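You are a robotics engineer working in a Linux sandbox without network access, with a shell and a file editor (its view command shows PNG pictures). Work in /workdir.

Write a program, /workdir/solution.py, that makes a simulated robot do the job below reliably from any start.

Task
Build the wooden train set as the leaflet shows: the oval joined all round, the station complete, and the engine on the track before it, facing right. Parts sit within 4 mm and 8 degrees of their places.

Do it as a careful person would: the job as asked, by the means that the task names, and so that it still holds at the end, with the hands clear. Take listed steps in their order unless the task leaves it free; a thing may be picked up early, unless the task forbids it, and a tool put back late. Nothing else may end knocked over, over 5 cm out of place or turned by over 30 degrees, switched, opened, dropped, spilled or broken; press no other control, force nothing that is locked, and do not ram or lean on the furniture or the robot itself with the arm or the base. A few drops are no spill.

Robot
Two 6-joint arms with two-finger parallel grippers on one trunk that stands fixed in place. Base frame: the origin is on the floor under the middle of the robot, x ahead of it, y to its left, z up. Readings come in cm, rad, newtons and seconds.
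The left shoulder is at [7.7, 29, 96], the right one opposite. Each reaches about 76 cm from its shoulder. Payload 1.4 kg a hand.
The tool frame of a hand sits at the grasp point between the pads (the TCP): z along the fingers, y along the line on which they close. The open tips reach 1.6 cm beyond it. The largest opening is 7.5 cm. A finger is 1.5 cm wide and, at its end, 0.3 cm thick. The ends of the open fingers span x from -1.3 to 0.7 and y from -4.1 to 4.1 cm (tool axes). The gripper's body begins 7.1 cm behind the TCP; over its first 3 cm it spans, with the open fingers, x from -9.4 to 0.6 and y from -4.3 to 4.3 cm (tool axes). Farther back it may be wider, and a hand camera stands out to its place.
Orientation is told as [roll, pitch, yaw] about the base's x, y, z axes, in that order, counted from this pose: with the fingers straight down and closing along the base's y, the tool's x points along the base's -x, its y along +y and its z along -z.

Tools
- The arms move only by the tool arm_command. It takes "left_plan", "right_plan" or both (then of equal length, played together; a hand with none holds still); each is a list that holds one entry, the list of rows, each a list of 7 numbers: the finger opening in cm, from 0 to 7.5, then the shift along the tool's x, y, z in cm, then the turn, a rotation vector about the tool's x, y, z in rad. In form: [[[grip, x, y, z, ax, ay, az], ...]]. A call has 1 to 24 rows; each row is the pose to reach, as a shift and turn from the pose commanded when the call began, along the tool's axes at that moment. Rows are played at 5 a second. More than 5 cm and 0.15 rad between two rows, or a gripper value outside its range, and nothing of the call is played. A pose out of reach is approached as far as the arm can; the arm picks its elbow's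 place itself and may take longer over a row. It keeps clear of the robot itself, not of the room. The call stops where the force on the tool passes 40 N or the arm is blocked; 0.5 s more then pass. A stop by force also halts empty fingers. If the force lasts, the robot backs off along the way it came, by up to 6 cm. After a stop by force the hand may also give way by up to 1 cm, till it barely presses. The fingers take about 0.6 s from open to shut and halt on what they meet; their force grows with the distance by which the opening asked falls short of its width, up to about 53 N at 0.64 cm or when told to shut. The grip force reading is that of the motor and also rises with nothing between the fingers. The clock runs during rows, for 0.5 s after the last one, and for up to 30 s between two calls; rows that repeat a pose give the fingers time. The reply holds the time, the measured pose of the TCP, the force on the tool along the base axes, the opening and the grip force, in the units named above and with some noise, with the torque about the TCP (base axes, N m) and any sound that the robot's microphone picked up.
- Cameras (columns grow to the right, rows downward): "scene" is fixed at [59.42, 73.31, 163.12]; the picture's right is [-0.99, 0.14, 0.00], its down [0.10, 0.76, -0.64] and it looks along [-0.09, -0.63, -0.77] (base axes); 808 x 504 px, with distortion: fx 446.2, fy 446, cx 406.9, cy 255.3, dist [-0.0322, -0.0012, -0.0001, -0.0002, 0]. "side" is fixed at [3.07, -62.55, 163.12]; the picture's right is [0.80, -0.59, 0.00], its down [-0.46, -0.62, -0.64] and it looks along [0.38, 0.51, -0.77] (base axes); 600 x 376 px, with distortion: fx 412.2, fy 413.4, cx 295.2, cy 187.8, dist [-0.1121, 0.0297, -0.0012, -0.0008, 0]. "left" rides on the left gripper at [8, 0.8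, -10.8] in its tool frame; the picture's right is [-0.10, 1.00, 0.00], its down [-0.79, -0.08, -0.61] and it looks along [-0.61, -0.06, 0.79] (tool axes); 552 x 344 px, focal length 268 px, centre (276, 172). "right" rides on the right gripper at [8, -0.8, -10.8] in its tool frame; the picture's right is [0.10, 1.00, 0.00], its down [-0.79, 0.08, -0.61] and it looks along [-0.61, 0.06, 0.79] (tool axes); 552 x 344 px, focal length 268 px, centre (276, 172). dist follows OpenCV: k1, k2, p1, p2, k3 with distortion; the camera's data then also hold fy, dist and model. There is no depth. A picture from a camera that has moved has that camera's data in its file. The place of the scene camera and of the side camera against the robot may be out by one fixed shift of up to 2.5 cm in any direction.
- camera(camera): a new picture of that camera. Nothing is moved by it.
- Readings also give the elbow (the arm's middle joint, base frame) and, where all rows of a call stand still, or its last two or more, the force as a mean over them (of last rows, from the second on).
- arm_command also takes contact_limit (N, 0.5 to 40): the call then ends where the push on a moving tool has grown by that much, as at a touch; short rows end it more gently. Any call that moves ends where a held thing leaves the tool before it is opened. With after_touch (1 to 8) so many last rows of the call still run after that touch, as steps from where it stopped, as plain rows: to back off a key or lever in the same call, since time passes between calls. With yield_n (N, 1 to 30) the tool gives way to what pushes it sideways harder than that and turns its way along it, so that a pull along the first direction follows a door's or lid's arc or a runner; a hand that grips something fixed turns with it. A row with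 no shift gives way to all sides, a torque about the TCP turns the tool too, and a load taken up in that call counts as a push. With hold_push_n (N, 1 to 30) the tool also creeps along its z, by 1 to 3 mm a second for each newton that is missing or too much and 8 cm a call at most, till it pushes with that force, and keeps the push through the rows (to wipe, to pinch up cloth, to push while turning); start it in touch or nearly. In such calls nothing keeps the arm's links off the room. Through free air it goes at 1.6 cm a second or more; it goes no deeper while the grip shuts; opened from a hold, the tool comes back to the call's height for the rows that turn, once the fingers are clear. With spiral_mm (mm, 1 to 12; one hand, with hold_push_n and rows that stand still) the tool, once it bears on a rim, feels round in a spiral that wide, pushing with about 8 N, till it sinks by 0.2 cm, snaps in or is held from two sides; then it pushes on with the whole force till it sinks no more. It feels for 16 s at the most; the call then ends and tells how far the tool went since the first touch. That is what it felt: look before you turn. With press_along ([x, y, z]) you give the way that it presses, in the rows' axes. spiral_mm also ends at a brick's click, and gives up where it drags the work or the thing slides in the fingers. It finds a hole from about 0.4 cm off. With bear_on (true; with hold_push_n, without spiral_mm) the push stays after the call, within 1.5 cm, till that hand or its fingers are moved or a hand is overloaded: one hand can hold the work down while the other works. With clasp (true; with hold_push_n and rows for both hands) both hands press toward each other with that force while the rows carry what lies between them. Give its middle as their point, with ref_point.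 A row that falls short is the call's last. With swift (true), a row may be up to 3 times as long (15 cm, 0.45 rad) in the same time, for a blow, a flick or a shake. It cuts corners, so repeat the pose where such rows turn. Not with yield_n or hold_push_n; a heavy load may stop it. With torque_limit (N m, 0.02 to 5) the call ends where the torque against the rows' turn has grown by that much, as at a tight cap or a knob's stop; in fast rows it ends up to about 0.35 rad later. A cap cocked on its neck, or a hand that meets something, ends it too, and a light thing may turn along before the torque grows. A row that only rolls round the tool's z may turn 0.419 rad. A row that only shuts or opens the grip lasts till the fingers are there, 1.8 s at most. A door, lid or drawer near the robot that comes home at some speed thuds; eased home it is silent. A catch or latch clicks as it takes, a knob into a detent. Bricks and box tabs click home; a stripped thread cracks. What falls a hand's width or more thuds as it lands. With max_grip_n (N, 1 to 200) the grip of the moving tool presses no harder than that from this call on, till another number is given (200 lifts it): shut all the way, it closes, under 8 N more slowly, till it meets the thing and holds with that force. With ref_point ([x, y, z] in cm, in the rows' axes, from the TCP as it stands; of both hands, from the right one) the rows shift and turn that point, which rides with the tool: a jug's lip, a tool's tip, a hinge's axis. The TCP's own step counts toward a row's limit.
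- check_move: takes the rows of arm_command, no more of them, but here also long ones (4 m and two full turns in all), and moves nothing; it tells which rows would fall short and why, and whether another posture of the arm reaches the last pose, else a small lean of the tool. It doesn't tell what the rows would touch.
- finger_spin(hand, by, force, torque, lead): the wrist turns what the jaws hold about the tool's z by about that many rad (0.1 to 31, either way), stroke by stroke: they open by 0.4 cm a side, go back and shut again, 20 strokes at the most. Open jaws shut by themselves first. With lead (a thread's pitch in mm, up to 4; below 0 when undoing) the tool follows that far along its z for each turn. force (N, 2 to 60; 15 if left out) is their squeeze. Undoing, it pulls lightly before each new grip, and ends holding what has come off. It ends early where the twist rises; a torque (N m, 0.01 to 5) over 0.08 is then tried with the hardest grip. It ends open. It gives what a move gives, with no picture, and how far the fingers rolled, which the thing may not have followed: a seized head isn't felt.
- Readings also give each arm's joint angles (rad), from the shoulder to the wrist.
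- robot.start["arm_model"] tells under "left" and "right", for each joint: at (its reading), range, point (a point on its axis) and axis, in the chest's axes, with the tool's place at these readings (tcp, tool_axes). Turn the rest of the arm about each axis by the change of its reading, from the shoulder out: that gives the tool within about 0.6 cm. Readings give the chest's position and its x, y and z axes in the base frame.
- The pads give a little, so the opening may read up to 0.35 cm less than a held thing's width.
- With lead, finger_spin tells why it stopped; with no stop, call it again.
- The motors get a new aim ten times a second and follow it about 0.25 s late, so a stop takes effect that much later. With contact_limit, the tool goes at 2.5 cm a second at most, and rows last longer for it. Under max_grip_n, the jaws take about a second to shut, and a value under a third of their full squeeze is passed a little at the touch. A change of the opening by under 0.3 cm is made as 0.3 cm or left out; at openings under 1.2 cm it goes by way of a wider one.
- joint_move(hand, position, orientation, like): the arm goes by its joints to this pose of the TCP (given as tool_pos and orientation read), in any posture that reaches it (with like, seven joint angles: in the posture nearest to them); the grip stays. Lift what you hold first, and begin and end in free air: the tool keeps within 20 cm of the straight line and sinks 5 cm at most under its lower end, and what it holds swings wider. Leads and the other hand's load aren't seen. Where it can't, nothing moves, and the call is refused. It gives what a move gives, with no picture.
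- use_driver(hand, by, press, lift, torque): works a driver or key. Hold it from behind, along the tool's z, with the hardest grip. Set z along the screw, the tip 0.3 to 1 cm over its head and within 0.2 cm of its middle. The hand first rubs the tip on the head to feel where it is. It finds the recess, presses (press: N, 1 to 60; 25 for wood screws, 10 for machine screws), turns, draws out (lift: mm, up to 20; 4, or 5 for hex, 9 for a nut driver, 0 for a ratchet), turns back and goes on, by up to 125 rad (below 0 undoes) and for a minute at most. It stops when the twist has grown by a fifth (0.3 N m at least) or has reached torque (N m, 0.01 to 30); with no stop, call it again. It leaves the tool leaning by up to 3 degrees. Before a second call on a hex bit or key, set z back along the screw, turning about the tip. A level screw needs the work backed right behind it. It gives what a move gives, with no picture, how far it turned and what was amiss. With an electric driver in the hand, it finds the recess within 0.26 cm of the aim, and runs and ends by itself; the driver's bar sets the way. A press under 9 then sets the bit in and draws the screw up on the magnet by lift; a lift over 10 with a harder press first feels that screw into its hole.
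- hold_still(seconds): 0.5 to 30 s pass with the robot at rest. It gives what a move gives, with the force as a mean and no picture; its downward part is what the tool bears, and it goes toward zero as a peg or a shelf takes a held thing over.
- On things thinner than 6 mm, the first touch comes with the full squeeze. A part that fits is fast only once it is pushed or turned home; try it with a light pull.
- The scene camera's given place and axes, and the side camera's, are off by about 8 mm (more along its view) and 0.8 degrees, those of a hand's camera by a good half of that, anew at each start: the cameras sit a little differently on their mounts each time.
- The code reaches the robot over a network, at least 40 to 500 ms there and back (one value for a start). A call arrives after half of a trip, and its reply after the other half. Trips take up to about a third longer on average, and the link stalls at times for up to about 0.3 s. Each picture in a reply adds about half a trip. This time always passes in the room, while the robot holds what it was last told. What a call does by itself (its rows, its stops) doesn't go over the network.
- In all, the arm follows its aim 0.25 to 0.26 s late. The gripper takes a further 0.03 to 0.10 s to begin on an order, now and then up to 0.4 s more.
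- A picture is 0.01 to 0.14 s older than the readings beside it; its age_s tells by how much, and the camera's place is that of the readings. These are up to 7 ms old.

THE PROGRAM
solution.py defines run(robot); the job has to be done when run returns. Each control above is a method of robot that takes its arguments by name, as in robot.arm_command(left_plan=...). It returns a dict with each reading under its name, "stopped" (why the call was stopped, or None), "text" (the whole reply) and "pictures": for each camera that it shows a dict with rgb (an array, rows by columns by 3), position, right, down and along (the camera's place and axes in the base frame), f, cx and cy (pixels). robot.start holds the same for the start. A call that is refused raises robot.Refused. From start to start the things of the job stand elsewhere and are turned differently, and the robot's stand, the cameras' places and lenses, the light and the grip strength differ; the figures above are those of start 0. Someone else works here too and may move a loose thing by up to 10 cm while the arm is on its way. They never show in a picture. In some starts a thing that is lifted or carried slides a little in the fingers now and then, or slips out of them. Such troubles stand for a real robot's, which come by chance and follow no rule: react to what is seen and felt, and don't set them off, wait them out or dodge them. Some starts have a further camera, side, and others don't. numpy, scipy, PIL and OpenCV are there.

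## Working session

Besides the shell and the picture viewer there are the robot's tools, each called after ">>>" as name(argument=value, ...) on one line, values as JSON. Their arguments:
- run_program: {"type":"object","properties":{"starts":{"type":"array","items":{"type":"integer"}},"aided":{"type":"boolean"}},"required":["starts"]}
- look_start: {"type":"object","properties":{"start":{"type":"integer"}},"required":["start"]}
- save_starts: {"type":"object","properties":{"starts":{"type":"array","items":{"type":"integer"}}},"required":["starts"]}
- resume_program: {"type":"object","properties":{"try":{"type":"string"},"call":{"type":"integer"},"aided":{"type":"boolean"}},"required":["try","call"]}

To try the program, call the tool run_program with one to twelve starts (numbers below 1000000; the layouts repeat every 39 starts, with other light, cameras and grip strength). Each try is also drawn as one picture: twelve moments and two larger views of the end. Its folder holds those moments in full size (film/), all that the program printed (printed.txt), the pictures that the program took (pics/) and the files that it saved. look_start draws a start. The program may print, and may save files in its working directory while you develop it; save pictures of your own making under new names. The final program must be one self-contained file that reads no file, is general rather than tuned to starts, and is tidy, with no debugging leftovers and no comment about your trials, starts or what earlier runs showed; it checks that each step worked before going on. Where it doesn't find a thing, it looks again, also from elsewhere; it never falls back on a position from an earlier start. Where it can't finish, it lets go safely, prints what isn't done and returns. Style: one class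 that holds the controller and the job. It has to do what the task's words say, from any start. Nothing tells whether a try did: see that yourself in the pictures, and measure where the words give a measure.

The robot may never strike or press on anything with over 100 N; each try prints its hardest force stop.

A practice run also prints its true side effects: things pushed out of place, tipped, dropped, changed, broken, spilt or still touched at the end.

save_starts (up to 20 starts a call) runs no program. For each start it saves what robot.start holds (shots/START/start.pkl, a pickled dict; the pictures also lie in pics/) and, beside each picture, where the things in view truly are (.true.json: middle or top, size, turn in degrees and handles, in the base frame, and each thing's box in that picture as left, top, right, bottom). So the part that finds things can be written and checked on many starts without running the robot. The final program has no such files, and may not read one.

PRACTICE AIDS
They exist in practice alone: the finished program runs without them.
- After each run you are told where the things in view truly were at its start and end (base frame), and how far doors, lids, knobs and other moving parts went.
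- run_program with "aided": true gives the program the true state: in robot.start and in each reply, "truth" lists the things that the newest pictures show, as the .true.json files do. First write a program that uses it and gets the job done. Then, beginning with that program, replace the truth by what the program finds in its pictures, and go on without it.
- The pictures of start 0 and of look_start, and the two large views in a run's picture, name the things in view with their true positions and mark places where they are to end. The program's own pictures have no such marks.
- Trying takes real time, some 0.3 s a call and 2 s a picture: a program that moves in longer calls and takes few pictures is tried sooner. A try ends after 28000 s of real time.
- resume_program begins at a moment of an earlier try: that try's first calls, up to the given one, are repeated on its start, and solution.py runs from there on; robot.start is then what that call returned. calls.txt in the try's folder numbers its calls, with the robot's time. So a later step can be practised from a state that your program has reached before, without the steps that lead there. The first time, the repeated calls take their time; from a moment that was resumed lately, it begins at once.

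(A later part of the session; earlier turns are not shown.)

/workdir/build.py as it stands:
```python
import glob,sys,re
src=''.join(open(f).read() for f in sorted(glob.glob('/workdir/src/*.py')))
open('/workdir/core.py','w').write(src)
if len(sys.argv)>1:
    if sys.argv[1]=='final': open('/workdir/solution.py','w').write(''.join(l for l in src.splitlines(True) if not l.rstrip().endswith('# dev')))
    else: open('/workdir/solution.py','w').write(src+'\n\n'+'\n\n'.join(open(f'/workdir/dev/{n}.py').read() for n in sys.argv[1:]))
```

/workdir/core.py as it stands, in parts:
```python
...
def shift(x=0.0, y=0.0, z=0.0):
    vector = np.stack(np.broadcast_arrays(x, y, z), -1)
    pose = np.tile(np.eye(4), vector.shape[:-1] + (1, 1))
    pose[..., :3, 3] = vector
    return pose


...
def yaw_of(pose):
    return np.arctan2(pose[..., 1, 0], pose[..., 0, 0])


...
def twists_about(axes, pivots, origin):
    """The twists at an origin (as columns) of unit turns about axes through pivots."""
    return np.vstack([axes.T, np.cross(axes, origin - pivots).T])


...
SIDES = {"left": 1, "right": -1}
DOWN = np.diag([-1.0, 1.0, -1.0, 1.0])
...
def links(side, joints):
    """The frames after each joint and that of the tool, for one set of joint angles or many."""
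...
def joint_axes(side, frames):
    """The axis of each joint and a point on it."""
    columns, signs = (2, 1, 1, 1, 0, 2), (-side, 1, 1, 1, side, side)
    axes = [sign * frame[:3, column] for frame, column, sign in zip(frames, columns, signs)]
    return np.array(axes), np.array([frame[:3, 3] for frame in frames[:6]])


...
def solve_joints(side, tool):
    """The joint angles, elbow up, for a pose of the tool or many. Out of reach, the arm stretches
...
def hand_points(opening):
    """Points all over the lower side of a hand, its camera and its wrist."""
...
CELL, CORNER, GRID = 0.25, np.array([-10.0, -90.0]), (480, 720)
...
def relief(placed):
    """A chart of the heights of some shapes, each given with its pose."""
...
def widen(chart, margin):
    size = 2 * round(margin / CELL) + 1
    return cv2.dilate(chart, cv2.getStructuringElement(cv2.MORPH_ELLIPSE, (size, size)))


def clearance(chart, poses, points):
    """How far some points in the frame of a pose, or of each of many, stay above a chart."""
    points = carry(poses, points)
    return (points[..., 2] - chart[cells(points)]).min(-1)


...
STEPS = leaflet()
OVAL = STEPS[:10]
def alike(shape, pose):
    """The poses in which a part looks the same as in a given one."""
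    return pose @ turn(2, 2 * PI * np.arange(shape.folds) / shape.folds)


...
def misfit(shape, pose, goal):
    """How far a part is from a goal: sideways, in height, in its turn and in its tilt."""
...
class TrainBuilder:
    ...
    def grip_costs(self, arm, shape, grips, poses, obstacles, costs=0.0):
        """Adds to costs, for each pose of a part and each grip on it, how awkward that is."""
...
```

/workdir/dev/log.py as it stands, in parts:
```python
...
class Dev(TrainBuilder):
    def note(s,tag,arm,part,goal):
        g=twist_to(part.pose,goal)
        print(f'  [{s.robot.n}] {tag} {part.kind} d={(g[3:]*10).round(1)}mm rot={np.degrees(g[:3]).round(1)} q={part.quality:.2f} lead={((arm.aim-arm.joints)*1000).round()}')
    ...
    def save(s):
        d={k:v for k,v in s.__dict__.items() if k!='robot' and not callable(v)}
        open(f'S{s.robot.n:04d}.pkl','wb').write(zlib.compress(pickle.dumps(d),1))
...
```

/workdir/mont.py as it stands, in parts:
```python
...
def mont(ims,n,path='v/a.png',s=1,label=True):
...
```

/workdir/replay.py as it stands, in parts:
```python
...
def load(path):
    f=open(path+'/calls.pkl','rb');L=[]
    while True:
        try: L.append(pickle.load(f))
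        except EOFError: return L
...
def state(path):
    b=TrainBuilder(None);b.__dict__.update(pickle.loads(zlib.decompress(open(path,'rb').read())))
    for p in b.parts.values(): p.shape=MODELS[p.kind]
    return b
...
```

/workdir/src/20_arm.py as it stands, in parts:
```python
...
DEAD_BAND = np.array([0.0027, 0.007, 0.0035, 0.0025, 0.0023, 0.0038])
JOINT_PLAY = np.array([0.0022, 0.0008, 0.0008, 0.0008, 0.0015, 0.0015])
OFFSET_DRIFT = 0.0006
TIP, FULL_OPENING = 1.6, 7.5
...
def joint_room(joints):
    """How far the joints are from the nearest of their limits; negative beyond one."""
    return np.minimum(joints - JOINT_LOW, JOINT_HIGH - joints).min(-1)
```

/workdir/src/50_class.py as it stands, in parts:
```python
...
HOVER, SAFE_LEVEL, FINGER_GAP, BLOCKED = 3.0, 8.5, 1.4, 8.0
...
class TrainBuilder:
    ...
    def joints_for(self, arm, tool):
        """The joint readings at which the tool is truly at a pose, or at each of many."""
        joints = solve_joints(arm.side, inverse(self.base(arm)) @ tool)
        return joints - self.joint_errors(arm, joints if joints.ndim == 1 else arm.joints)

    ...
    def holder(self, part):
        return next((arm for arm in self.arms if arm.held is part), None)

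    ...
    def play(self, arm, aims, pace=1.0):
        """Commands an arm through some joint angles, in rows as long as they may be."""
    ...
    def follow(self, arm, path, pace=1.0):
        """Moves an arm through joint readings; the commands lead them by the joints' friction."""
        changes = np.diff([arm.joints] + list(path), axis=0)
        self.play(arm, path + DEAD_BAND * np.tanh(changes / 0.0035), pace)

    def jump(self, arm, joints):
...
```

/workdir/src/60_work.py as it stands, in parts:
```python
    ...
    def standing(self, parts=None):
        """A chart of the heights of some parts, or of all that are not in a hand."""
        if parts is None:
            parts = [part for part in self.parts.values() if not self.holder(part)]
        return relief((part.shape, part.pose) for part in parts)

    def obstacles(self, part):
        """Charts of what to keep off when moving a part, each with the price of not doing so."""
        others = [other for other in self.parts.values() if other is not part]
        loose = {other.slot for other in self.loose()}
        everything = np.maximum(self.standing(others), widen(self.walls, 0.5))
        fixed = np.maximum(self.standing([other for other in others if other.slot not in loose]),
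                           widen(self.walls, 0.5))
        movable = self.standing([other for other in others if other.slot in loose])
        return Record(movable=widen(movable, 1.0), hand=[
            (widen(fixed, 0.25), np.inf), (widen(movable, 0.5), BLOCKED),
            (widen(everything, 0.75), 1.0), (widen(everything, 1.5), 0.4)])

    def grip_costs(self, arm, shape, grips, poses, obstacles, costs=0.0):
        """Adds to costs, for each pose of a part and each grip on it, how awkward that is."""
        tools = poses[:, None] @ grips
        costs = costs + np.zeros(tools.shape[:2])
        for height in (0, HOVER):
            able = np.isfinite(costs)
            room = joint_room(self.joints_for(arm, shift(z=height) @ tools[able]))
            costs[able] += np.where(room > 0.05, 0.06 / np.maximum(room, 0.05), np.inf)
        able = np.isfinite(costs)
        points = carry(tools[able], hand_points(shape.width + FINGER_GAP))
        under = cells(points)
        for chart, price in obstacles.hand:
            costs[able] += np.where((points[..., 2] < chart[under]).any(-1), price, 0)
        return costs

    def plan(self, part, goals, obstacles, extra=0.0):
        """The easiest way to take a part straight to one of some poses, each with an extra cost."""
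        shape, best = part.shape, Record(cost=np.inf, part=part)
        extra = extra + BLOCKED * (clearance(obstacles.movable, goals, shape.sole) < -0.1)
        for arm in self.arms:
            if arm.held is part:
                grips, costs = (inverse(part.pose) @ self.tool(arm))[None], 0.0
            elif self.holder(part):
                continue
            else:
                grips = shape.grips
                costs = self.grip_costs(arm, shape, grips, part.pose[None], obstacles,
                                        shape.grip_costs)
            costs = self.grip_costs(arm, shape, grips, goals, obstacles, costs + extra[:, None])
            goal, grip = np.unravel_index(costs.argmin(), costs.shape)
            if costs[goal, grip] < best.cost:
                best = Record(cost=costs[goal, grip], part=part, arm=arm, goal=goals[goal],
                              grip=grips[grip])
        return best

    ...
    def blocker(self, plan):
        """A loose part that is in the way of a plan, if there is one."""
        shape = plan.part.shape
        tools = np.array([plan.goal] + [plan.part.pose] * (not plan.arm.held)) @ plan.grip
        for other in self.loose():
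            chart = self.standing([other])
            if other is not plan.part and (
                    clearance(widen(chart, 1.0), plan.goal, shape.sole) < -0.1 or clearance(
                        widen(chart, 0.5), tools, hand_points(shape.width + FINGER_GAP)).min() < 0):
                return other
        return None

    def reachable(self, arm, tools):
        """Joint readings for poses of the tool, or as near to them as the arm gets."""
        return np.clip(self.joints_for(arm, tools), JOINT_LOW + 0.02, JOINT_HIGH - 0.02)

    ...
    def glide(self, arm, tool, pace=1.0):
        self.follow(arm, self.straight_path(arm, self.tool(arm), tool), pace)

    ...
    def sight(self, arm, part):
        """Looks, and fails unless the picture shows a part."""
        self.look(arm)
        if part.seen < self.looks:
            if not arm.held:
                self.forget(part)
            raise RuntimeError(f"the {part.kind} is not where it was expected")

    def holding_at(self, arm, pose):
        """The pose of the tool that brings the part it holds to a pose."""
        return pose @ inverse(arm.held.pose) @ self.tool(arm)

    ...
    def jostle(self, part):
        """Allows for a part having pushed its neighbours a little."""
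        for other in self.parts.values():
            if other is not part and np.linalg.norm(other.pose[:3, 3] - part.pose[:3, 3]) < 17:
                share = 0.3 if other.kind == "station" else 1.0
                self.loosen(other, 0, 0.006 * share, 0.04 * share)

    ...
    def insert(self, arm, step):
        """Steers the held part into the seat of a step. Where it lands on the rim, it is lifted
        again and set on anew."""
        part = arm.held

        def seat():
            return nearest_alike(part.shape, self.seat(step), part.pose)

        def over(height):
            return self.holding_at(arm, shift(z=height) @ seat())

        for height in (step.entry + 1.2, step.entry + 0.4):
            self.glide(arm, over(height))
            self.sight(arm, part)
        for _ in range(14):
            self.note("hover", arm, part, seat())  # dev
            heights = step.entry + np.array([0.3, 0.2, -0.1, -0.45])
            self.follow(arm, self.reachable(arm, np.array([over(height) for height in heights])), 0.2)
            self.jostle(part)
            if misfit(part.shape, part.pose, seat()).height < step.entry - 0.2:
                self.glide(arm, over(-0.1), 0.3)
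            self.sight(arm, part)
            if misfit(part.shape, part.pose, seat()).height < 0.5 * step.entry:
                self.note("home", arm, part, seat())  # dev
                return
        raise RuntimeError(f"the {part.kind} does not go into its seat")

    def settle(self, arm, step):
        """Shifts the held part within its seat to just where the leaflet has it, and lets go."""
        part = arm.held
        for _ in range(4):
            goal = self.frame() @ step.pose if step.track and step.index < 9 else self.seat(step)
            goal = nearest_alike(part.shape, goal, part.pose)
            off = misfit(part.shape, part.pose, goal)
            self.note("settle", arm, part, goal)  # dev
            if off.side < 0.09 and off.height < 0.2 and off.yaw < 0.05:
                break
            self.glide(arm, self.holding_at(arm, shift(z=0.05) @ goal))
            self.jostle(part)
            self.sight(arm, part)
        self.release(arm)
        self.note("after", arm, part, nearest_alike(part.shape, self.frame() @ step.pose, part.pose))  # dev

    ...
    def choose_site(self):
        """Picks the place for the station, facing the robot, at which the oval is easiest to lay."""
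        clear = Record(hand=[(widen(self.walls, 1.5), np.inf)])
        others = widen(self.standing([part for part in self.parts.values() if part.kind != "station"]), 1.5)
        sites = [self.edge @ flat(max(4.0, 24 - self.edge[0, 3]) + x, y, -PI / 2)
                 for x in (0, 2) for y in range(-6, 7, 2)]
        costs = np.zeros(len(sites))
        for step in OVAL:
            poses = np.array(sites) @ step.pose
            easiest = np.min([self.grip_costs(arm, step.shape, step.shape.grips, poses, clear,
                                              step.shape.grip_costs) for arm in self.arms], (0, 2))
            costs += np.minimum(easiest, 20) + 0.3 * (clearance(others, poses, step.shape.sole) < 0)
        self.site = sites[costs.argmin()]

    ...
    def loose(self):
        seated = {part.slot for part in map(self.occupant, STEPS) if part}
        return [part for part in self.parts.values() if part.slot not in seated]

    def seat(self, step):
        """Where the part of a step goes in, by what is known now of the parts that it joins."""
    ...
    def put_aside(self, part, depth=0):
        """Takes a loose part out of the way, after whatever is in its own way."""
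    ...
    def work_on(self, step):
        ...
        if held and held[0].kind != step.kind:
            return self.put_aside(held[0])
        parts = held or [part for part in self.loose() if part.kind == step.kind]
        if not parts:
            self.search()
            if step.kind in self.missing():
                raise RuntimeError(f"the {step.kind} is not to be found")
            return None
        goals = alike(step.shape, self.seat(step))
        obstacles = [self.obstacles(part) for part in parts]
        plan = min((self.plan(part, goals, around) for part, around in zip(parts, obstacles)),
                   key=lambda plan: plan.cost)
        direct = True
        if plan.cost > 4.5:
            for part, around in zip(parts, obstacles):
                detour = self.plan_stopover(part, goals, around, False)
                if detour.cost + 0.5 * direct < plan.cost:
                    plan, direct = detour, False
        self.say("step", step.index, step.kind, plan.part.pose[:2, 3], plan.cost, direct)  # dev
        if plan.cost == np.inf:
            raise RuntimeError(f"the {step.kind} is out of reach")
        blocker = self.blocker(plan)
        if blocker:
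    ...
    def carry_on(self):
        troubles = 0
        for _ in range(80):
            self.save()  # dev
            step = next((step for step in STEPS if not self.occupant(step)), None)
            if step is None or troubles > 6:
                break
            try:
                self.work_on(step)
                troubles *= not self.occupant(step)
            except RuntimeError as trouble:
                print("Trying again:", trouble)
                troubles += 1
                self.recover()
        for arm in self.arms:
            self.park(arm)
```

```bash
cd /workdir && python3 - <<'E'
import re
p='src/60_work.py';s=open(p).read()
def rep(a,b):
    global s
    assert s.count(a)==1,(s.count(a),a)
    s=s.replace(a,b)
rep("""        return Record(movable=widen(movable, 1.0), hand=[
            (widen(fixed, 0.25), np.inf), (widen(movable, 0.5), BLOCKED),
            (widen(everything, 0.75), 1.0), (widen(everything, 1.5), 0.4)])
""","""        return [(widen(fixed, 0.25), np.inf), (widen(movable, 0.5), BLOCKED),
                (widen(everything, 0.75), 1.0), (widen(everything, 1.5), 0.4)]
""")
rep("""            room = joint_room(self.joints_for(arm, shift(z=height) @ tools[able]))
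            costs[able] += np.where(room > 0.05, 0.06 / np.maximum(room, 0.05), np.inf)
""","""            joints = self.joints_for(arm, shift(z=height) @ tools[able])
            room, stretch = joint_room(joints), np.maximum(BENT_ELBOW - joints[:, 2], 0)
            costs[able] += np.where(room > 0.05, 0.06 / np.maximum(room, 0.05) + 2 * stretch, np.inf)
""")
rep("for chart, price in obstacles.hand:","for chart, price in obstacles:")
rep("""        extra = extra + BLOCKED * (clearance(obstacles.movable, goals, shape.sole) < -0.1)
""","""        extra = extra + np.zeros(len(goals))
""")
rep("""        for other in self.loose():
            chart = self.standing([other])
            if other is not plan.part and (
                    clearance(widen(chart, 1.0), plan.goal, shape.sole) < -0.1 or clearance(
                        widen(chart, 0.5), tools, hand_points(shape.width + FINGER_GAP)).min() < 0):
                return other
        return None
""","""        points = hand_points(shape.width + FINGER_GAP)
        return next((other for other in self.loose() if other is not plan.part and clearance(
            widen(self.standing([other]), 0.5), tools, points).min() < 0), None)

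    def squatters(self, shape, pose):
        \"\"\"The loose parts that lie where a shape is to go, or too close to be gripped later.\"\"\"
        room = widen(relief([(shape, pose @ shift(z=1.0))]), 1.75) > 0
        return [part for part in self.loose()
                if not self.holder(part) and (room & (self.standing([part]) > 0)).any()]
""")
rep("clear = Record(hand=[(widen(self.walls, 1.5), np.inf)])","clear = [(widen(self.walls, 1.5), np.inf)]")
rep("""        goals = alike(step.shape, self.seat(step))
        obstacles""","""        goals = alike(step.shape, self.seat(step))
        squatters = self.squatters(step.shape, goals[0]) if step.index < len(OVAL) else []
        squatters.sort(key=lambda part: part.kind == step.kind)
        if squatters and (held or len(squatters) > 1 or squatters[0].kind != step.kind):
            return self.put_aside((held + squatters)[0])
        parts = squatters or parts
        obstacles""")
rep("if plan.cost > 4.5:","if plan.cost > 3.0:")
rep("""        for _ in range(14):
            self.note("hover", arm, part, seat())  # dev
            heights = step.entry + np.array([0.3, 0.2, -0.1, -0.45])
            self.follow(arm, self.reachable(arm, np.array([over(height) for height in heights])), 0.2)
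            self.jostle(part)
            if misfit(part.shape, part.pose, seat()).height < step.entry - 0.2:
                self.glide(arm, over(-0.1), 0.3)
            self.sight(arm, part)
            if misfit(part.shape, part.pose, seat()).height < 0.5 * step.entry:
                self.note("home", arm, part, seat())  # dev
                return
""","""        lead = np.zeros(2)
        for _ in range(14):
            self.note("hover", arm, part, seat())  # dev
            tools = shift(*lead) @ [over(step.entry + height) for height in (0.3, 0.2, -0.1, -0.45)]
            self.follow(arm, self.reachable(arm, tools), 0.2)
            self.jostle(part)
            if misfit(part.shape, part.pose, seat()).height < step.entry - 0.2:
                self.glide(arm, over(-0.1), 0.3)
            self.sight(arm, part)
            if misfit(part.shape, part.pose, seat()).height < 0.5 * step.entry:
                self.note("home", arm, part, seat())  # dev
                return
            lead = np.clip(lead + 0.4 * (seat() - part.pose)[:2, 3], -0.25, 0.25)
""")
rep("""        part = arm.held
        for _ in range(4):
""","""        part, lead = arm.held, np.zeros(2)
        for attempt in range(5):
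""")
rep("""            self.glide(arm, self.holding_at(arm, shift(z=0.05) @ goal))
""","""            lead += 0.5 * (goal - part.pose)[:2, 3] * (attempt > 0)
            self.glide(arm, self.holding_at(arm, shift(*lead, 0.05) @ goal))
""")
rep("for _ in range(80):","for _ in range(45):")
open(p,'w').write(s)
p='src/50_class.py';s=open(p).read()
rep("""        self.play(arm, path + DEAD_BAND * np.tanh(changes / 0.0035), pace)
""","""        aims = list(path + DEAD_BAND * np.tanh(changes / 0.0035))
        self.play(arm, aims + aims[-1:] * (3 if aims[-1][2] < BENT_ELBOW else 0), pace)
""")
open(p,'w').write(s)
p='src/20_arm.py';s=open(p).read()
rep("OFFSET_DRIFT = 0.0006","OFFSET_DRIFT, BENT_ELBOW = 0.0006, 0.95")
open(p,'w').write(s)
E
python3 build.py rec log main && echo /workdir/runs/017_start9/S0190.pkl > resume.txt && sed -n 188,193p runs/017_start9/calls.txt | cut -c1-150
```

```text
188 275.9 s arm_command
189 277.4 s arm_command
190 277.9 s camera
191 282.7 s arm_command
192 283.0 s camera
193 284.9 s arm_command
```

>>> resume_program(try="017_start9", call=190)

```text
start 9: the program ran to its end; ended at 300 s after 13 calls; force stops 0; side effects: none; picture: runs/018_start9/film.png
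truly, at the start (base frame, cm): toy station middle [35.5, 13.5, 74.9], turned -86.0 degrees; curved track middle [50.5, -13.8, 74.6], turned 163.0 degrees; curved track middle [46.0, -4.0, 74.6], turned 169.0 degrees; curved track middle [40.0, -16.3, 74.6], turned -101.0 degrees; curved track middle [27.9, -9.8, 74.6], turned -90.0 degrees; straight track middle [36.0, -29.2, 74.6], turned -12.0 degrees; curved track middle [39.6, 58.3, 74.6], turned 6.0 degrees; curved track middle [58.1, 35.9, 74.6], turned -82.0 degrees; curved track middle [44.2, 30.5, 74.6], turned -32.0 degrees; curved track middle [33.0, 41.8, 74.6], turned -47.0 degrees; toy engine middle [26.3, 56.5, 76.6], turned 76.0 degrees; roof post middle [47.9, 7.2, 77.0], turned 112.0 degrees; roof post middle [61.4, -32.7, 77.0], turned -171.0 degrees; toy signal middle [54.5, -25.1, 77.5], turned -95.0 degrees; toy tree middle [52.0, 59.6, 77.3], turned -42.0 degrees; toy tree middle [48.7, -23.2, 77.3], turned -131.0 degrees
truly, at the end (base frame, cm): toy station middle [30.3, 6.5, 74.9], turned -89.0 degrees; curved track middle [50.5, -13.8, 74.6], turned 163.0 degrees; curved track middle [40.0, -9.4, 74.6], turned 24.0 degrees; curved track middle [44.9, -3.8, 74.6], turned 68.0 degrees; curved track middle [26.9, -4.9, 74.6], turned -67.0 degrees; straight track middle [36.0, -29.2, 74.6], turned -12.0 degrees; curved track middle [39.6, 58.3, 74.6], turned 6.0 degrees; curved track middle [58.1, 35.9, 74.6], turned -82.0 degrees; curved track middle [44.2, 30.5, 74.6], turned -32.0 degrees; curved track middle [32.5, -9.9, 74.6], turned -21.0 degrees; toy engine middle [26.3, 56.5, 76.6], turned 76.0 degrees; roof post middle [47.9, 7.2, 77.0], turned 112.0 degrees; roof post middle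 [61.4, -32.7, 77.0], turned -171.0 degrees; toy signal middle [54.5, -25.1, 77.5], turned -95.0 degrees; toy tree middle [52.0, 59.6, 77.3], turned -42.0 degrees; toy tree middle [48.7, -23.2, 77.3], turned -131.0 degrees
solution.py:1283: RuntimeWarning: invalid value encountered in multiply
  extra = onward + inside * (np.inf if aside else 0.3) + 0.02 * np.linalg.norm(
[190 t=0] aside post [47.16  6.44] inf
Trying again: the post cannot be put aside
[193 t=282] aside post [47.14  6.41] inf
Trying again: the post cannot be put aside
[196 t=286] aside post [47.15  6.43] inf
Trying again: the post cannot be put aside
[199 t=290] aside post [47.15  6.43] inf
Trying again: the post cannot be put aside
[202 t=293] aside post [47.17  6.44] inf
Trying again: the post cannot be put aside
[202 t=293] aside post [47.17  6.44] inf
Trying again: the post cannot be put aside
[202 t=293] aside post [47.17  6.44] inf
Trying again: the post cannot be put aside
[203 t=299] END sta 0.0/0.0/0, cur 0.6/0.0/0, cur 1.3/-0.0/1, cur 1.1/0.0/0, cur 1.2/0.1/0, STRAIGHT, CURVE, CURVE, CURVE, CURVE, ENGINE, SIGNAL, TREE, TREE, POST, POST, ROOF
```

```bash
cd /workdir && python3 - <<'E'
p='src/60_work.py';s=open(p).read()
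a="""        extra = onward + inside * (np.inf if aside else 0.3) + 0.02 * np.linalg.norm(
            spots[:, :3, 3] - part.pose[:3, 3], axis=1)
"""
b="""        ways = np.linalg.norm(spots[:, :3, 3] - part.pose[:3, 3], axis=1)
        extra = onward + np.where(inside, np.inf if aside else 0.3, 0) + 0.02 * ways
"""
assert a in s
open(p,'w').write(s.replace(a,b))
E
python3 build.py rec log main
```

```text
(no output)
```

>>> resume_program(try="017_start9", call=190)

```text
start 9: the program ran to its end; ended at 567 s after 206 calls; force stops 0; side effects: none; picture: runs/019_start9/film.png
truly, at the start (base frame, cm): toy station middle [35.5, 13.5, 74.9], turned -86.0 degrees; curved track middle [50.5, -13.8, 74.6], turned 163.0 degrees; curved track middle [46.0, -4.0, 74.6], turned 169.0 degrees; curved track middle [40.0, -16.3, 74.6], turned -101.0 degrees; curved track middle [27.9, -9.8, 74.6], turned -90.0 degrees; straight track middle [36.0, -29.2, 74.6], turned -12.0 degrees; curved track middle [39.6, 58.3, 74.6], turned 6.0 degrees; curved track middle [58.1, 35.9, 74.6], turned -82.0 degrees; curved track middle [44.2, 30.5, 74.6], turned -32.0 degrees; curved track middle [33.0, 41.8, 74.6], turned -47.0 degrees; toy engine middle [26.3, 56.5, 76.6], turned 76.0 degrees; roof post middle [47.9, 7.2, 77.0], turned 112.0 degrees; roof post middle [61.4, -32.7, 77.0], turned -171.0 degrees; toy signal middle [54.5, -25.1, 77.5], turned -95.0 degrees; toy tree middle [52.0, 59.6, 77.3], turned -42.0 degrees; toy tree middle [48.7, -23.2, 77.3], turned -131.0 degrees
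truly, at the end (base frame, cm): toy station middle [30.3, 6.5, 74.9], turned -89.0 degrees; curved track middle [45.0, -16.2, 74.6], turned 168.0 degrees; curved track middle [40.0, -9.4, 74.6], turned 24.0 degrees; curved track middle [44.9, -3.8, 74.6], turned 68.0 degrees; curved track middle [26.9, -4.9, 74.6], turned -67.0 degrees; straight track middle [45.6, 7.6, 74.6], turned 92.0 degrees; curved track middle [31.4, 22.6, 74.6], turned -156.0 degrees; curved track middle [44.2, 18.1, 74.6], turned 113.0 degrees; curved track middle [38.7, 23.1, 74.6], turned 158.0 degrees; curved track middle [32.5, -9.9, 74.6], turned -21.0 degrees; toy engine middle [26.3, 56.5, 76.6], turned 76.0 degrees; roof post middle [35.4, 32.3, 77.0], turned 127.0 degrees; roof post middle [61.4, -32.7, 77.0], turned -171.0 degrees; toy signal middle [54.5, -25.1, 77.5], turned -95.0 degrees; toy tree middle [52.0, 59.6, 77.3], turned -42.0 degrees; toy tree middle [48.7, -23.2, 77.3], turned -131.0 degrees
[ 0.3 -0.3  0.6]mm rot=[ 0.  -0.  -1.8] q=0.96 lead=[ 0.  1.  9. -7. -1.  1.]
  [337] lifted curve d=[ 0.4 -0.3  0.4]mm rot=[ 0.1 -0.1 -1.8] q=0.94 lead=[  2. -13.   4.   1.   2.   0.]
  [339] over curve d=[ 0.4  0.2 20.6]mm rot=[ 0.2 -0.4  0.4] q=0.90 lead=[ 0. 11. -3.  5.  2. -7.]
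  [340] down curve d=[-2.  -1.5  0.2]mm rot=[-0.3  0.3  0. ] q=0.90 lead=[ 0. 11. -0. -9.  2. -4.]
[343 t=499] step 8 curve [39.31 57.73] 0.38278930406131706 True
  [354] grip curve d=[0.8 0.  0.2]mm rot=[-0.   0.1  0.1] q=0.98 lead=[ 2.  8. -9.  7.  1.  6.]
  [356] held curve d=[ 0.4 -0.8  0.2]mm rot=[0.  0.  1.4] q=0.90 lead=[ 2.  6. -5.  5.  1.  4.]
  [358] lifted curve d=[ 0.3 -0.8  0.1]mm rot=[0.  0.1 1.5] q=0.73 lead=[ -2. -13.   2.  -2.  -0.  -1.]
  [365] hover curve d=[-0.8  0.9 15.2]mm rot=[0.1 0.1 0. ] q=0.92 lead=[ 4.  7. -1.  2. -2.  3.]
  [367] hover curve d=[ 1.9  0.7 11.7]mm rot=[ 0.  -0.3  0.1] q=0.93 lead=[  0.  18.   8. -17.  -2.   2.]
  [370] home curve d=[-1.4 -0.4  0.1]mm rot=[0.2 0.3 0.1] q=0.91 lead=[ -4.   9.   1. -13.  -1.   1.]
  [370] settle curve d=[-2.3  0.7  0.1]mm rot=[ 0.2  0.3 -0.3] q=0.91 lead=[ -4.   9.   1. -13.  -1.   1.]
  [372] settle curve d=[-2.1  0.1  0.2]mm rot=[0.2 0.2 0.1] q=0.91 lead=[-4.  3. -6. -2. -2. -1.]
  [374] settle curve d=[-2.   0.1  0. ]mm rot=[0.1 0.1 0.1] q=0.91 lead=[ -2.   9. -15.   4.  -4.  -7.]
  [376] settle curve d=[-1.6  0.2  0.4]mm rot=[0.2 0.5 0.1] q=0.91 lead=[-4.  9. -8. -4. -3. -6.]
  [378] settle curve d=[ 0.9 -0.4  0.2]mm rot=[0.2 0.6 0. ] q=0.81 lead=[ -4.  -0.   1. -14.  -2.  -6.]
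  [383] after curve d=[ 1.6 -0.2  0. ]mm rot=[ 0.  -0.   0.1] q=0.91 lead=[ -2.  -5. -13.  11.   0.  -0.]
[383 t=550] step 9 curve [ 43.16 -18.34] inf True
Trying again: the curve is out of reach
[386 t=553] step 9 curve [ 43.16 -18.34] inf True
Trying again: the curve is out of reach
[389 t=556] step 9 curve [ 43.16 -18.34] inf True
Trying again: the curve is out of reach
[392 t=559] step 9 curve [ 43.16 -18.34] inf True
Trying again: the curve is out of reach
[395 t=563] step 9 curve [ 43.15 -18.34] inf True
Trying again: the curve is out of reach
[395 t=563] step 9 curve [ 43.15 -18.34] inf True
Trying again: the curve is out of reach
[395 t=563] step 9 curve [ 43.15 -18.34] inf True
Trying again: the curve is out of reach
[396 t=567] END sta 0.0/0.0/0, cur 1.2/0.0/0, cur 0.7/-0.0/1, cur 1.3/-0.0/0, cur 1.2/0.1/0, str 1.2/0.1/1, cur 0.9/0.1/0, cur 1.0/0.0/0, cur 1.7/0.0/0, CURVE, ENGINE, SIGNAL, TREE, TREE, POST, POST, ROOF
```

```bash
cd /workdir; cut -c1-130 runs/019_start9/printed.txt | head -90
```

```text
[190 t=0] aside post [47.16  6.44] 1.3251568878578242
  [199] grip post d=[-0.7  1.4  1.3]mm rot=[-0.  -0.1 -0.1] q=0.96 lead=[ -3. -16.  16.  -5.   0.  -2.]
  [201] held post d=[0.5 1.1 1.8]mm rot=[ 1.6 -0.9  0. ] q=0.92 lead=[ -3. -11.   4.   3.   0.   0.]
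  [203] lifted post d=[0.5 1.  1.8]mm rot=[ 1.7 -0.9  0. ] q=0.90 lead=[ -0. -12.  -1.   4.   0.  -0.]
  [205] over post d=[ 1.   2.9 18.8]mm rot=[ 0.3 -0.   0.2] q=0.80 lead=[ 2. -2.  7.  2. -2.  3.]
  [206] down post d=[-0.5  0.4 -1.2]mm rot=[-0.   0.2 -0. ] q=0.80 lead=[ 6.  3.  6. -5. -3.  3.]
[209 t=307] step 5 straight [ 33.39 -29.54] 1.3780670816264884 True
  [217] grip straight d=[1.5 0.2 0.8]mm rot=[-0.  -0.3  0.2] q=0.99 lead=[ 3.  5.  2. -5.  1.  1.]
  [219] held straight d=[ 0.9 -0.1  1. ]mm rot=[-0.1 -0.1  0.1] q=0.96 lead=[ 3.  5.  1. -2.  1.  3.]
  [221] lifted straight d=[ 0.8 -0.   1. ]mm rot=[-0.1 -0.1  0.1] q=0.98 lead=[ 4. -3. -6.  1. -0.  3.]
  [228] hover straight d=[-1.4 -0.8 13.2]mm rot=[-0.3  0.1 -0.1] q=0.98 lead=[-1.  5. -3.  3. -6. -3.]
  [231] home straight d=[-0.5 -0.1 -0. ]mm rot=[-0.  -0.2 -0.1] q=0.97 lead=[ -3.  13. -11.   1.  -6.  -4.]
  [231] settle straight d=[-2.2  0.2 -0. ]mm rot=[-0.1 -0.2  0. ] q=0.97 lead=[ -3.  13. -11.   1.  -6.  -4.]
  [233] settle straight d=[-1.8  0.   0.3]mm rot=[-0.1 -0.3  0. ] q=0.98 lead=[ -7.  19. -25.  17.  -6.  -5.]
  [235] settle straight d=[-1.3 -0.5  0.1]mm rot=[-0.1 -0.2  0. ] q=0.98 lead=[ -4.  20. -33.  21.  -7.  -5.]
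  [237] settle straight d=[-1.2 -0.7 -0.2]mm rot=[ 0.1 -0.1  0. ] q=0.98 lead=[ -4.  23. -40.  25.  -4.  -4.]
  [239] settle straight d=[0.3 0.2 0.2]mm rot=[-0.2  0.  -0. ] q=0.94 lead=[ -4.  12. -13.   5.  -3.  -5.]
  [242] after straight d=[0.5 0.2 0.1]mm rot=[-0. -0. -0.] q=0.94 lead=[ -2.  -2. -14.  12.  -0.  -2.]
[242 t=351] aside roof [52.28 19.24] inf
Trying again: the roof cannot be put aside
[245 t=355] aside roof [52.28 19.24] inf
Trying again: the roof cannot be put aside
[248 t=359] step 6 curve [57.76 35.34] 1.9702517181294494 True
  [257] grip curve d=[-0.1 -0.2  1. ]mm rot=[-0.   0.1  0. ] q=0.97 lead=[  1.  -3. -10.   8.   0.   1.]
  [259] held curve d=[-1.2 -0.  -0.5]mm rot=[0.4 0.2 2.4] q=0.95 lead=[ 1. -6.  8. -6.  0.  1.]
  [261] lifted curve d=[-1.2 -0.2 -0.2]mm rot=[0.4 0.2 2.5] q=0.95 lead=[  0.  -7. -20.  13.  -0.   0.]
  [268] hover curve d=[-2.3 -0.1 14.7]mm rot=[ 0.   0.5 -0.1] q=0.93 lead=[ 1.  5.  2. -6.  5.  3.]
  [271] home curve d=[-0.2  0.1 -0.4]mm rot=[ 0.1  0.1 -0.6] q=0.93 lead=[ 2.  9. -3. -6.  3.  2.]
  [271] settle curve d=[-1.1  0.2 -0.4]mm rot=[ 0.   0.  -0.2] q=0.93 lead=[ 2.  9. -3. -6.  3.  2.]
  [273] settle curve d=[-1.2  0.6  0.2]mm rot=[ 0.1 -0.1 -0.1] q=0.93 lead=[ -1.   5. -10.   3.  -2.   4.]
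  [275] settle curve d=[-0.7  0.  -0.1]mm rot=[-0.1 -0.  -0.1] q=0.89 lead=[ -2.   9. -14.   9.  -1.   3.]
  [278] after curve d=[-0.9  0.3  0.1]mm rot=[ 0.  -0.  -0.1] q=0.98 lead=[  2.  -2. -11.   8.   0.  -0.]
[278 t=405] step 7 curve [ 49.72 -14.52] 2.633837748449778 True
Trying again: the curve is not where it was expected
[285 t=416] step 7 curve [43.46 29.82] 0.8391439352949867 False
  [292] grip curve d=[-0.2  0.5 -0.7]mm rot=[ 0.2  0.1 -0.1] q=1.00 lead=[-2. 10.  3. -3.  1. -4.]
  [294] held curve d=[ 0.1 -0.4 -0.7]mm rot=[ 0.2  0.1 -1.3] q=0.98 lead=[-4. 10.  3. -5. -3. -4.]
  [296] lifted curve d=[ 0.1 -0.5 -0.7]mm rot=[ 0.2  0.1 -1.3] q=0.99 lead=[  0.   0. -14.  11.  -0.   0.]
  [299] over curve d=[-1.1 -2.  19.3]mm rot=[ 0.1  0.2 -0.4] q=0.94 lead=[-5.  5.  1. -2. -2.  1.]
  [300] down curve d=[-1.4 -0.7  0. ]mm rot=[0.1 0.1 0. ] q=0.94 lead=[-4. 12. -3. -2. -3. -1.]
[303 t=443] step 7 curve [42.31 33.  ] 0.42447597036253726 True
  [311] grip curve d=[ 0.3  1.  -0.8]mm rot=[ 0.  -0.1 -0.1] q=1.00 lead=[-3.  3. -0. -6.  0. -7.]
  [313] held curve d=[ 0.3  0.2 -0.3]mm rot=[ 0.1 -0.1  1.1] q=0.95 lead=[-3.  3. -2. -3.  0. -5.]
  [315] lifted curve d=[ 0.3  0.2 -0.2]mm rot=[ 0.1 -0.1  1.1] q=0.95 lead=[ 0. -5. -4. -3. -0.  0.]
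  [321] hover curve d=[-1.9  0.9 15.1]mm rot=[-0.   0.2 -0.1] q=0.95 lead=[ 1.  9. -3.  1.  2.  4.]
  [324] home curve d=[ 0.4  0.4 -0.5]mm rot=[-0.  0.  0.] q=0.98 lead=[ 3.  7.  3. -4.  2.  6.]
  [324] settle curve d=[-0.5  0.6 -0.4]mm rot=[ 0.   0.  -0.3] q=0.98 lead=[ 3.  7.  3. -4.  2.  6.]
  [327] after curve d=[-0.5  0.6  0.1]mm rot=[ 0.   0.  -0.2] q=0.99 lead=[-0. -8.  2.  0.  0.  2.]
[327 t=477] step 8 curve [39.63 57.46] 0.8406857569993496 False
  [333] grip curve d=[-0.3 -0.8  0. ]mm rot=[-0.   0.1 -0.1] q=0.96 lead=[ 2.  5.  7. -3.  1.  1.]
  [335] held curve d=[ 0.3 -0.3  0.6]mm rot=[ 0.  -0.  -1.8] q=0.96 lead=[ 0.  1.  9. -7. -1.  1.]
  [337] lifted curve d=[ 0.4 -0.3  0.4]mm rot=[ 0.1 -0.1 -1.8] q=0.94 lead=[  2. -13.   4.   1.   2.   0.]
  [339] over curve d=[ 0.4  0.2 20.6]mm rot=[ 0.2 -0.4  0.4] q=0.90 lead=[ 0. 11. -3.  5.  2. -7.]
  [340] down curve d=[-2.  -1.5  0.2]mm rot=[-0.3  0.3  0. ] q=0.90 lead=[ 0. 11. -0. -9.  2. -4.]
[343 t=499] step 8 curve [39.31 57.73] 0.38278930406131706 True
  [354] grip curve d=[0.8 0.  0.2]mm rot=[-0.   0.1  0.1] q=0.98 lead=[ 2.  8. -9.  7.  1.  6.]
  [356] held curve d=[ 0.4 -0.8  0.2]mm rot=[0.  0.  1.4] q=0.90 lead=[ 2.  6. -5.  5.  1.  4.]
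  [358] lifted curve d=[ 0.3 -0.8  0.1]mm rot=[0.  0.1 1.5] q=0.73 lead=[ -2. -13.   2.  -2.  -0.  -1.]
  [365] hover curve d=[-0.8  0.9 15.2]mm rot=[0.1 0.1 0. ] q=0.92 lead=[ 4.  7. -1.  2. -2.  3.]
  [367] hover curve d=[ 1.9  0.7 11.7]mm rot=[ 0.  -0.3  0.1] q=0.93 lead=[  0.  18.   8. -17.  -2.   2.]
  [370] home curve d=[-1.4 -0.4  0.1]mm rot=[0.2 0.3 0.1] q=0.91 lead=[ -4.   9.   1. -13.  -1.   1.]
  [370] settle curve d=[-2.3  0.7  0.1]mm rot=[ 0.2  0.3 -0.3] q=0.91 lead=[ -4.   9.   1. -13.  -1.   1.]
  [372] settle curve d=[-2.1  0.1  0.2]mm rot=[0.2 0.2 0.1] q=0.91 lead=[-4.  3. -6. -2. -2. -1.]
  [374] settle curve d=[-2.   0.1  0. ]mm rot=[0.1 0.1 0.1] q=0.91 lead=[ -2.   9. -15.   4.  -4.  -7.]
  [376] settle curve d=[-1.6  0.2  0.4]mm rot=[0.2 0.5 0.1] q=0.91 lead=[-4.  9. -8. -4. -3. -6.]
  [378] settle curve d=[ 0.9 -0.4  0.2]mm rot=[0.2 0.6 0. ] q=0.81 lead=[ -4.  -0.   1. -14.  -2.  -6.]
  [383] after curve d=[ 1.6 -0.2  0. ]mm rot=[ 0.  -0.   0.1] q=0.91 lead=[ -2.  -5. -13.  11.   0.  -0.]
[383 t=550] step 9 curve [ 43.16 -18.34] inf True
Trying again: the curve is out of reach
[386 t=553] step 9 curve [ 43.16 -18.34] inf True
Trying again: the curve is out of reach
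[389 t=556] step 9 curve [ 43.16 -18.34] inf True
Trying again: the curve is out of reach
[392 t=559] step 9 curve [ 43.16 -18.34] inf True
Trying again: the curve is out of reach
[395 t=563] step 9 curve [ 43.15 -18.34] inf True
Trying again: the curve is out of reach
[395 t=563] step 9 curve [ 43.15 -18.34] inf True
Trying again: the curve is out of reach
[395 t=563] step 9 curve [ 43.15 -18.34] inf True
Trying again: the curve is out of reach
[396 t=567] END sta 0.0/0.0/0, cur 1.2/0.0/0, cur 0.7/-0.0/1, cur 1.3/-0.0/0, cur 1.2/0.1/0, str 1.2/0.1/1, cur 0.9/0.1/0, cur 1.0
```

View /workdir/runs/019_start9/film.png

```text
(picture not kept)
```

```bash
cd /workdir && cat > t15.py <<'E'
from replay import *
import time
def chart(b,extra=()):
    im=np.zeros(GRID+(3,),'u1');im[b.top]=(40,90,40);im[b.walls>0]=(90,90,90)
    h=b.standing();im[h>0]=(220,180,110);im[h>2]=(255,80,80)
    for P,m in extra: im[relief([(m,P)])>0]//=2
    return im[::-1,::-1].copy()
if __name__=='__main__':
  ims=[]
  for n,kind in ((242,'roof'),(383,'curve')):
    b=state('runs/019_start9/S%04d.pkl'%n);ims.append(chart(b))
    p=[q for q in b.loose() if q.kind==kind][0];ob=b.obstacles(p)
    print(kind,p.pose[:3,3],np.degrees(yaw_of(p.pose)))
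    for arm in b.arms:
        print(' pick',arm.name,np.sort(b.grip_costs(arm,p.shape,p.shape.grips,p.pose[None],ob,p.shape.grip_costs)[0])[:5])
        print(' free',np.sort(b.grip_costs(arm,p.shape,p.shape.grips,p.pose[None],[],p.shape.grip_costs)[0])[:5])
        st=STEPS[9 if kind=='curve' else 16];g=alike(p.shape,b.seat(st))
        print(' seat',np.sort(b.grip_costs(arm,p.shape,p.shape.grips,g,ob,p.shape.grip_costs).ravel())[:5])
        print(' free',np.sort(b.grip_costs(arm,p.shape,p.shape.grips,g,[],p.shape.grip_costs).ravel())[:5])
  mont(ims,2,s=1)
  L=load('runs/019_start9')
  for i in range(225,241):
    n,k,r=L[i-190]
    if n=='arm_command': h=list(k)[0].split('_')[0];print(i,len(k[h+'_plan'][0]),np.delete(r[h+'_joint angles'],2),r[h+'_wrist_force'],r[h+'_tool_pos'])
E
python3 t15.py
```

```text
roof [52.277 19.244 -0.218] 30.86679156202713
 pick left [inf inf inf inf inf]
 free [0.221 0.495 0.584 0.808 0.876]
 seat [0.192 0.192 0.484 0.484 0.502]
 free [0.192 0.192 0.484 0.484 0.502]
 pick right [inf inf inf inf inf]
 free [2.952 3.474   inf   inf   inf]
 seat [0.303 0.303 0.559 0.559 0.617]
 free [0.303 0.303 0.559 0.559 0.617]
curve [ 43.157 -18.344  -0.249] 178.45542861318114
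 pick left [inf inf inf inf inf]
 free [5.068   inf   inf   inf   inf]
 seat [1.378 1.566 1.788 1.85  1.926]
 free [0.222 0.249 0.359 0.385 0.388]
 pick right [inf inf inf inf inf]
 free [0.115 0.263 0.267 0.412 0.421]
 seat [2.763 3.212 4.037   inf   inf]
 free [0.941 1.02  1.037 1.158 1.188]
225 4 [ 0.75   1.086  0.937  0.803  1.312 -0.887] [2.1, 1.1, -1.0] [45.55, 8.16, 79.06]
227 1 [ 0.749  1.093  0.958  0.773  1.309 -0.885] [3.0, 2.8, 0.0] [45.5, 8.08, 78.15]
229 4 [ 0.749  1.103  0.976  0.742  1.311 -0.885] [-4.9, -3.6, 0.5] [45.5, 8.16, 77.21]
230 1 [ 0.75   1.112  0.977  0.73   1.309 -0.885] [-0.6, -0.3, 3.3] [45.56, 8.22, 76.75]
232 1 [ 0.75   1.11   0.977  0.73   1.309 -0.885] [3.7, 3.1, -0.1] [45.55, 8.21, 76.83]
234 4 [ 0.747  1.112  0.976  0.731  1.309 -0.887] [-2.5, -1.6, -0.4] [45.7, 8.07, 76.78]
236 4 [ 0.745  1.114  0.976  0.731  1.307 -0.888] [-3.3, -2.0, 0.2] [45.72, 8.05, 76.77]
238 4 [ 0.745  1.129  0.942  0.754  1.309 -0.888] [-1.9, -1.6, 0.8] [45.84, 8.16, 76.77]
240 2 [ 0.745  1.127  0.944  0.756  1.304 -0.888] [1.0, 1.5, 1.3] [45.77, 8.15, 76.83]
```

View /workdir/v/a.png

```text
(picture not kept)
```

```bash
cd /workdir && python3 - <<'E'
from replay import *
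for n in (242,278,285,383):
    b=state('runs/019_start9/S%04d.pkl'%n);print(n,b.looks)
    for p in b.loose():
        print('  ',p.kind,p.pose[:3,3].round(2),'tilt',np.degrees(p.pose[:2,2]).round(1),p.resting,p.seen,p.sightings,round(p.quality,2),np.sqrt(np.diag(b.covariance)[p.rows]).round(3))
E
```

```text
242 93
   curve [43.44 29.79 -0.  ] tilt [ 0. -0.] True 93 28 0.93 [0.001 0.001 0.007 0.287 0.321 0.009]
   curve [57.76 35.34  0.  ] tilt [ 0. -0.] True 80 8 0.97 [0.002 0.002 0.008 0.313 0.394 0.01 ]
   roof [52.28 19.24 -0.22] tilt [-2.6 10. ] False 76 9 0.73 [0.031 0.053 0.035 0.367 0.501 0.281]
   curve [ 49.73 -14.49  -0.  ] tilt [0. 0.] True 84 43 0.97 [0.001 0.001 0.007 0.236 0.352 0.007]
   engine [26.67 56.29 -0.  ] tilt [-0.  0.] True 80 3 0.77 [0.002 0.002 0.012 0.419 0.258 0.01 ]
   curve [39.61 57.47  0.  ] tilt [ 0. -0.] True 6 1 0.88 [0.002 0.002 0.013 0.43  0.307 0.01 ]
   tree [52.6  58.88 -0.  ] tilt [-0. -0.] True 6 1 0.84 [0.002 0.002 0.087 0.466 0.387 0.01 ]
   tree [ 47.22 -24.08   0.  ] tilt [0.1 0. ] True 48 11 0.63 [0.002 0.002 0.043 0.296 0.363 0.01 ]
   post [ 59.68 -33.85   0.  ] tilt [-0. -0.] True 84 10 0.91 [0.002 0.002 0.035 0.308 0.405 0.01 ]
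   post [35.25 31.8  -0.  ] tilt [-0. -0.] True 80 11 0.99 [0.002 0.002 0.029 0.298 0.287 0.01 ]
   signal [ 52.95 -26.07   0.  ] tilt [-0. -0.] True 48 8 0.65 [0.002 0.002 0.022 0.276 0.371 0.01 ]
278 106
   curve [43.45 29.82 -0.  ] tilt [ 0. -0.] True 106 41 1.0 [0.001 0.001 0.007 0.285 0.318 0.008]
   roof [51.92 18.5  -0.  ] tilt [0.1 0. ] True 106 17 0.95 [0.002 0.002 0.01  0.247 0.36  0.01 ]
   curve [ 49.72 -14.52  -0.  ] tilt [0. 0.] True 84 43 0.97 [0.001 0.001 0.007 0.235 0.347 0.007]
   engine [26.69 56.28 -0.  ] tilt [-0.  0.] True 80 3 0.77 [0.002 0.002 0.012 0.413 0.256 0.01 ]
   curve [39.63 57.45  0.  ] tilt [ 0. -0.] True 6 1 0.88 [0.002 0.002 0.013 0.423 0.304 0.01 ]
   tree [52.62 58.86 -0.  ] tilt [-0. -0.] True 6 1 0.84 [0.002 0.002 0.087 0.459 0.381 0.01 ]
   tree [ 47.2  -24.09   0.  ] tilt [0.1 0. ] True 48 11 0.63 [0.002 0.002 0.043 0.294 0.359 0.01 ]
   post [ 59.66 -33.87   0.  ] tilt [-0. -0.] True 84 10 0.91 [0.002 0.002 0.035 0.305 0.399 0.01 ]
   post [35.25 31.78 -0.  ] tilt [-0. -0.] True 80 11 0.99 [0.002 0.002 0.029 0.294 0.284 0.01 ]
   signal [ 52.94 -26.09   0.  ] tilt [-0. -0.] True 48 8 0.65 [0.002 0.002 0.022 0.274 0.366 0.01 ]
285 109
   curve [43.46 29.82 -0.  ] tilt [ 0. -0.] True 106 41 1.0 [0.001 0.001 0.007 0.285 0.318 0.008]
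   roof [51.92 18.5  -0.  ] tilt [0.1 0. ] True 106 17 0.95 [0.002 0.002 0.01  0.247 0.36  0.01 ]
   engine [26.7  56.29 -0.  ] tilt [-0.  0.] True 80 3 0.77 [0.002 0.002 0.012 0.412 0.256 0.01 ]
   curve [39.64 57.46  0.  ] tilt [ 0. -0.] True 6 1 0.88 [0.002 0.002 0.013 0.423 0.304 0.01 ]
   tree [52.63 58.86 -0.  ] tilt [-0. -0.] True 6 1 0.84 [0.002 0.002 0.087 0.459 0.381 0.01 ]
   tree [ 47.18 -24.07   0.  ] tilt [-0.  0.] True 109 13 0.67 [0.002 0.002 0.04  0.267 0.34  0.01 ]
   post [ 59.66 -33.86   0.  ] tilt [-0. -0.] True 84 10 0.91 [0.002 0.002 0.035 0.305 0.398 0.01 ]
   post [35.26 31.78 -0.  ] tilt [-0. -0.] True 80 11 0.99 [0.002 0.002 0.029 0.294 0.284 0.01 ]
   signal [ 52.94 -26.09  -0.  ] tilt [-0. -0.] True 109 10 0.68 [0.002 0.002 0.021 0.273 0.365 0.009]
383 145
   roof [51.9  18.48 -0.  ] tilt [0.1 0. ] True 110 18 0.97 [0.002 0.002 0.013 0.252 0.363 0.01 ]
   engine [26.66 56.28 -0.  ] tilt [-0.  0.] True 134 7 0.79 [0.002 0.002 0.008 0.411 0.252 0.01 ]
   tree [52.56 58.83  0.  ] tilt [0. 0.] True 129 3 0.8 [0.002 0.002 0.058 0.433 0.366 0.01 ]
   tree [ 47.19 -24.07   0.  ] tilt [-0.  0.] True 109 13 0.67 [0.002 0.002 0.04  0.267 0.339 0.01 ]
   post [ 59.66 -33.85   0.  ] tilt [-0. -0.] True 84 10 0.91 [0.002 0.002 0.035 0.304 0.398 0.01 ]
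   post [35.27 31.78 -0.  ] tilt [ 0. -0.] True 119 15 0.66 [0.002 0.002 0.031 0.319 0.309 0.01 ]
   signal [ 52.95 -26.08  -0.  ] tilt [-0.  0.] True 109 10 0.68 [0.002 0.002 0.021 0.273 0.364 0.009]
   curve [ 43.16 -18.34  -0.25] tilt [ -6.  -20.2] False 110 1 0.86 [0.015 0.031 0.08  0.566 0.565 0.191]
```

```bash
cd /workdir && cat > t16.py <<'E'
from replay import *
L=load('runs/017_start9');aim={};D=[]
for i,(n,k,r) in enumerate(L):
    if n=='joint_move':
        h=k['hand'];P=np.eye(4);P[:3,:3]=Rotation.from_euler('xyz',k['orientation']).as_matrix();P=P@DOWN;P[:3,3]=np.array(k['position'])-[0,0,74];aim[h]=P
    if n=='arm_command':
        h=list(k)[0].split('_')[0];sd=SIDES[h];rows=np.array(k[h+'_plan'][0]);row=rows[-1];S=np.eye(4);S[:3,3]=row[1:4];S[:3,:3]=Rotation.from_rotvec(row[4:]).as_matrix();aim[h]=aim[h]@S
        q=np.delete(r[h+'_joint angles'],2);qa=solve_joints(sd,aim[h]);fr=links(sd,q);J=twists_about(*joint_axes(sd,fr),fr[6][:3,3])
        tau=J[:3].T@r[h+'_moment']+J[3:].T@r[h+'_wrist_force']/100
        last=np.linalg.norm(rows[-1,1:4]-(rows[-2,1:4] if len(rows)>1 else 0))
        D.append(np.r_[(qa-q)*1000,tau,q[2],last,len(rows)])
D=np.array(D);np.save('D.npy',D);print(len(D))
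ims=[]
for j in range(6):
    im=np.full((330,420,3),255,'u1');s=np.abs(D[:,6+j]).max()
    for d in D: cv2.circle(im,(int(210+d[j]*6),int(165-d[6+j]/s*160)),1,(255,0,0) if d[12]<1.2 else (0,0,255),-1)
    im[165]=0;im[:,210]=0;im[:,150]=200;im[:,270]=200;ims.append(im);print(j,s,np.corrcoef(D[:,j],D[:,6+j])[0,1])
mont(ims,3,s=1)
E
python3 t16.py
```

```text
944
0 0.6456349049379067 0.07666871223898183
1 2.383069351729848 -0.35714738938440965
2 3.407739046807926 -0.16380204214274588
3 3.181895451513885 -0.007122084410858655
4 0.37295459887533233 -0.04065652472089261
5 0.558097225245732 -0.020269369025946723
```

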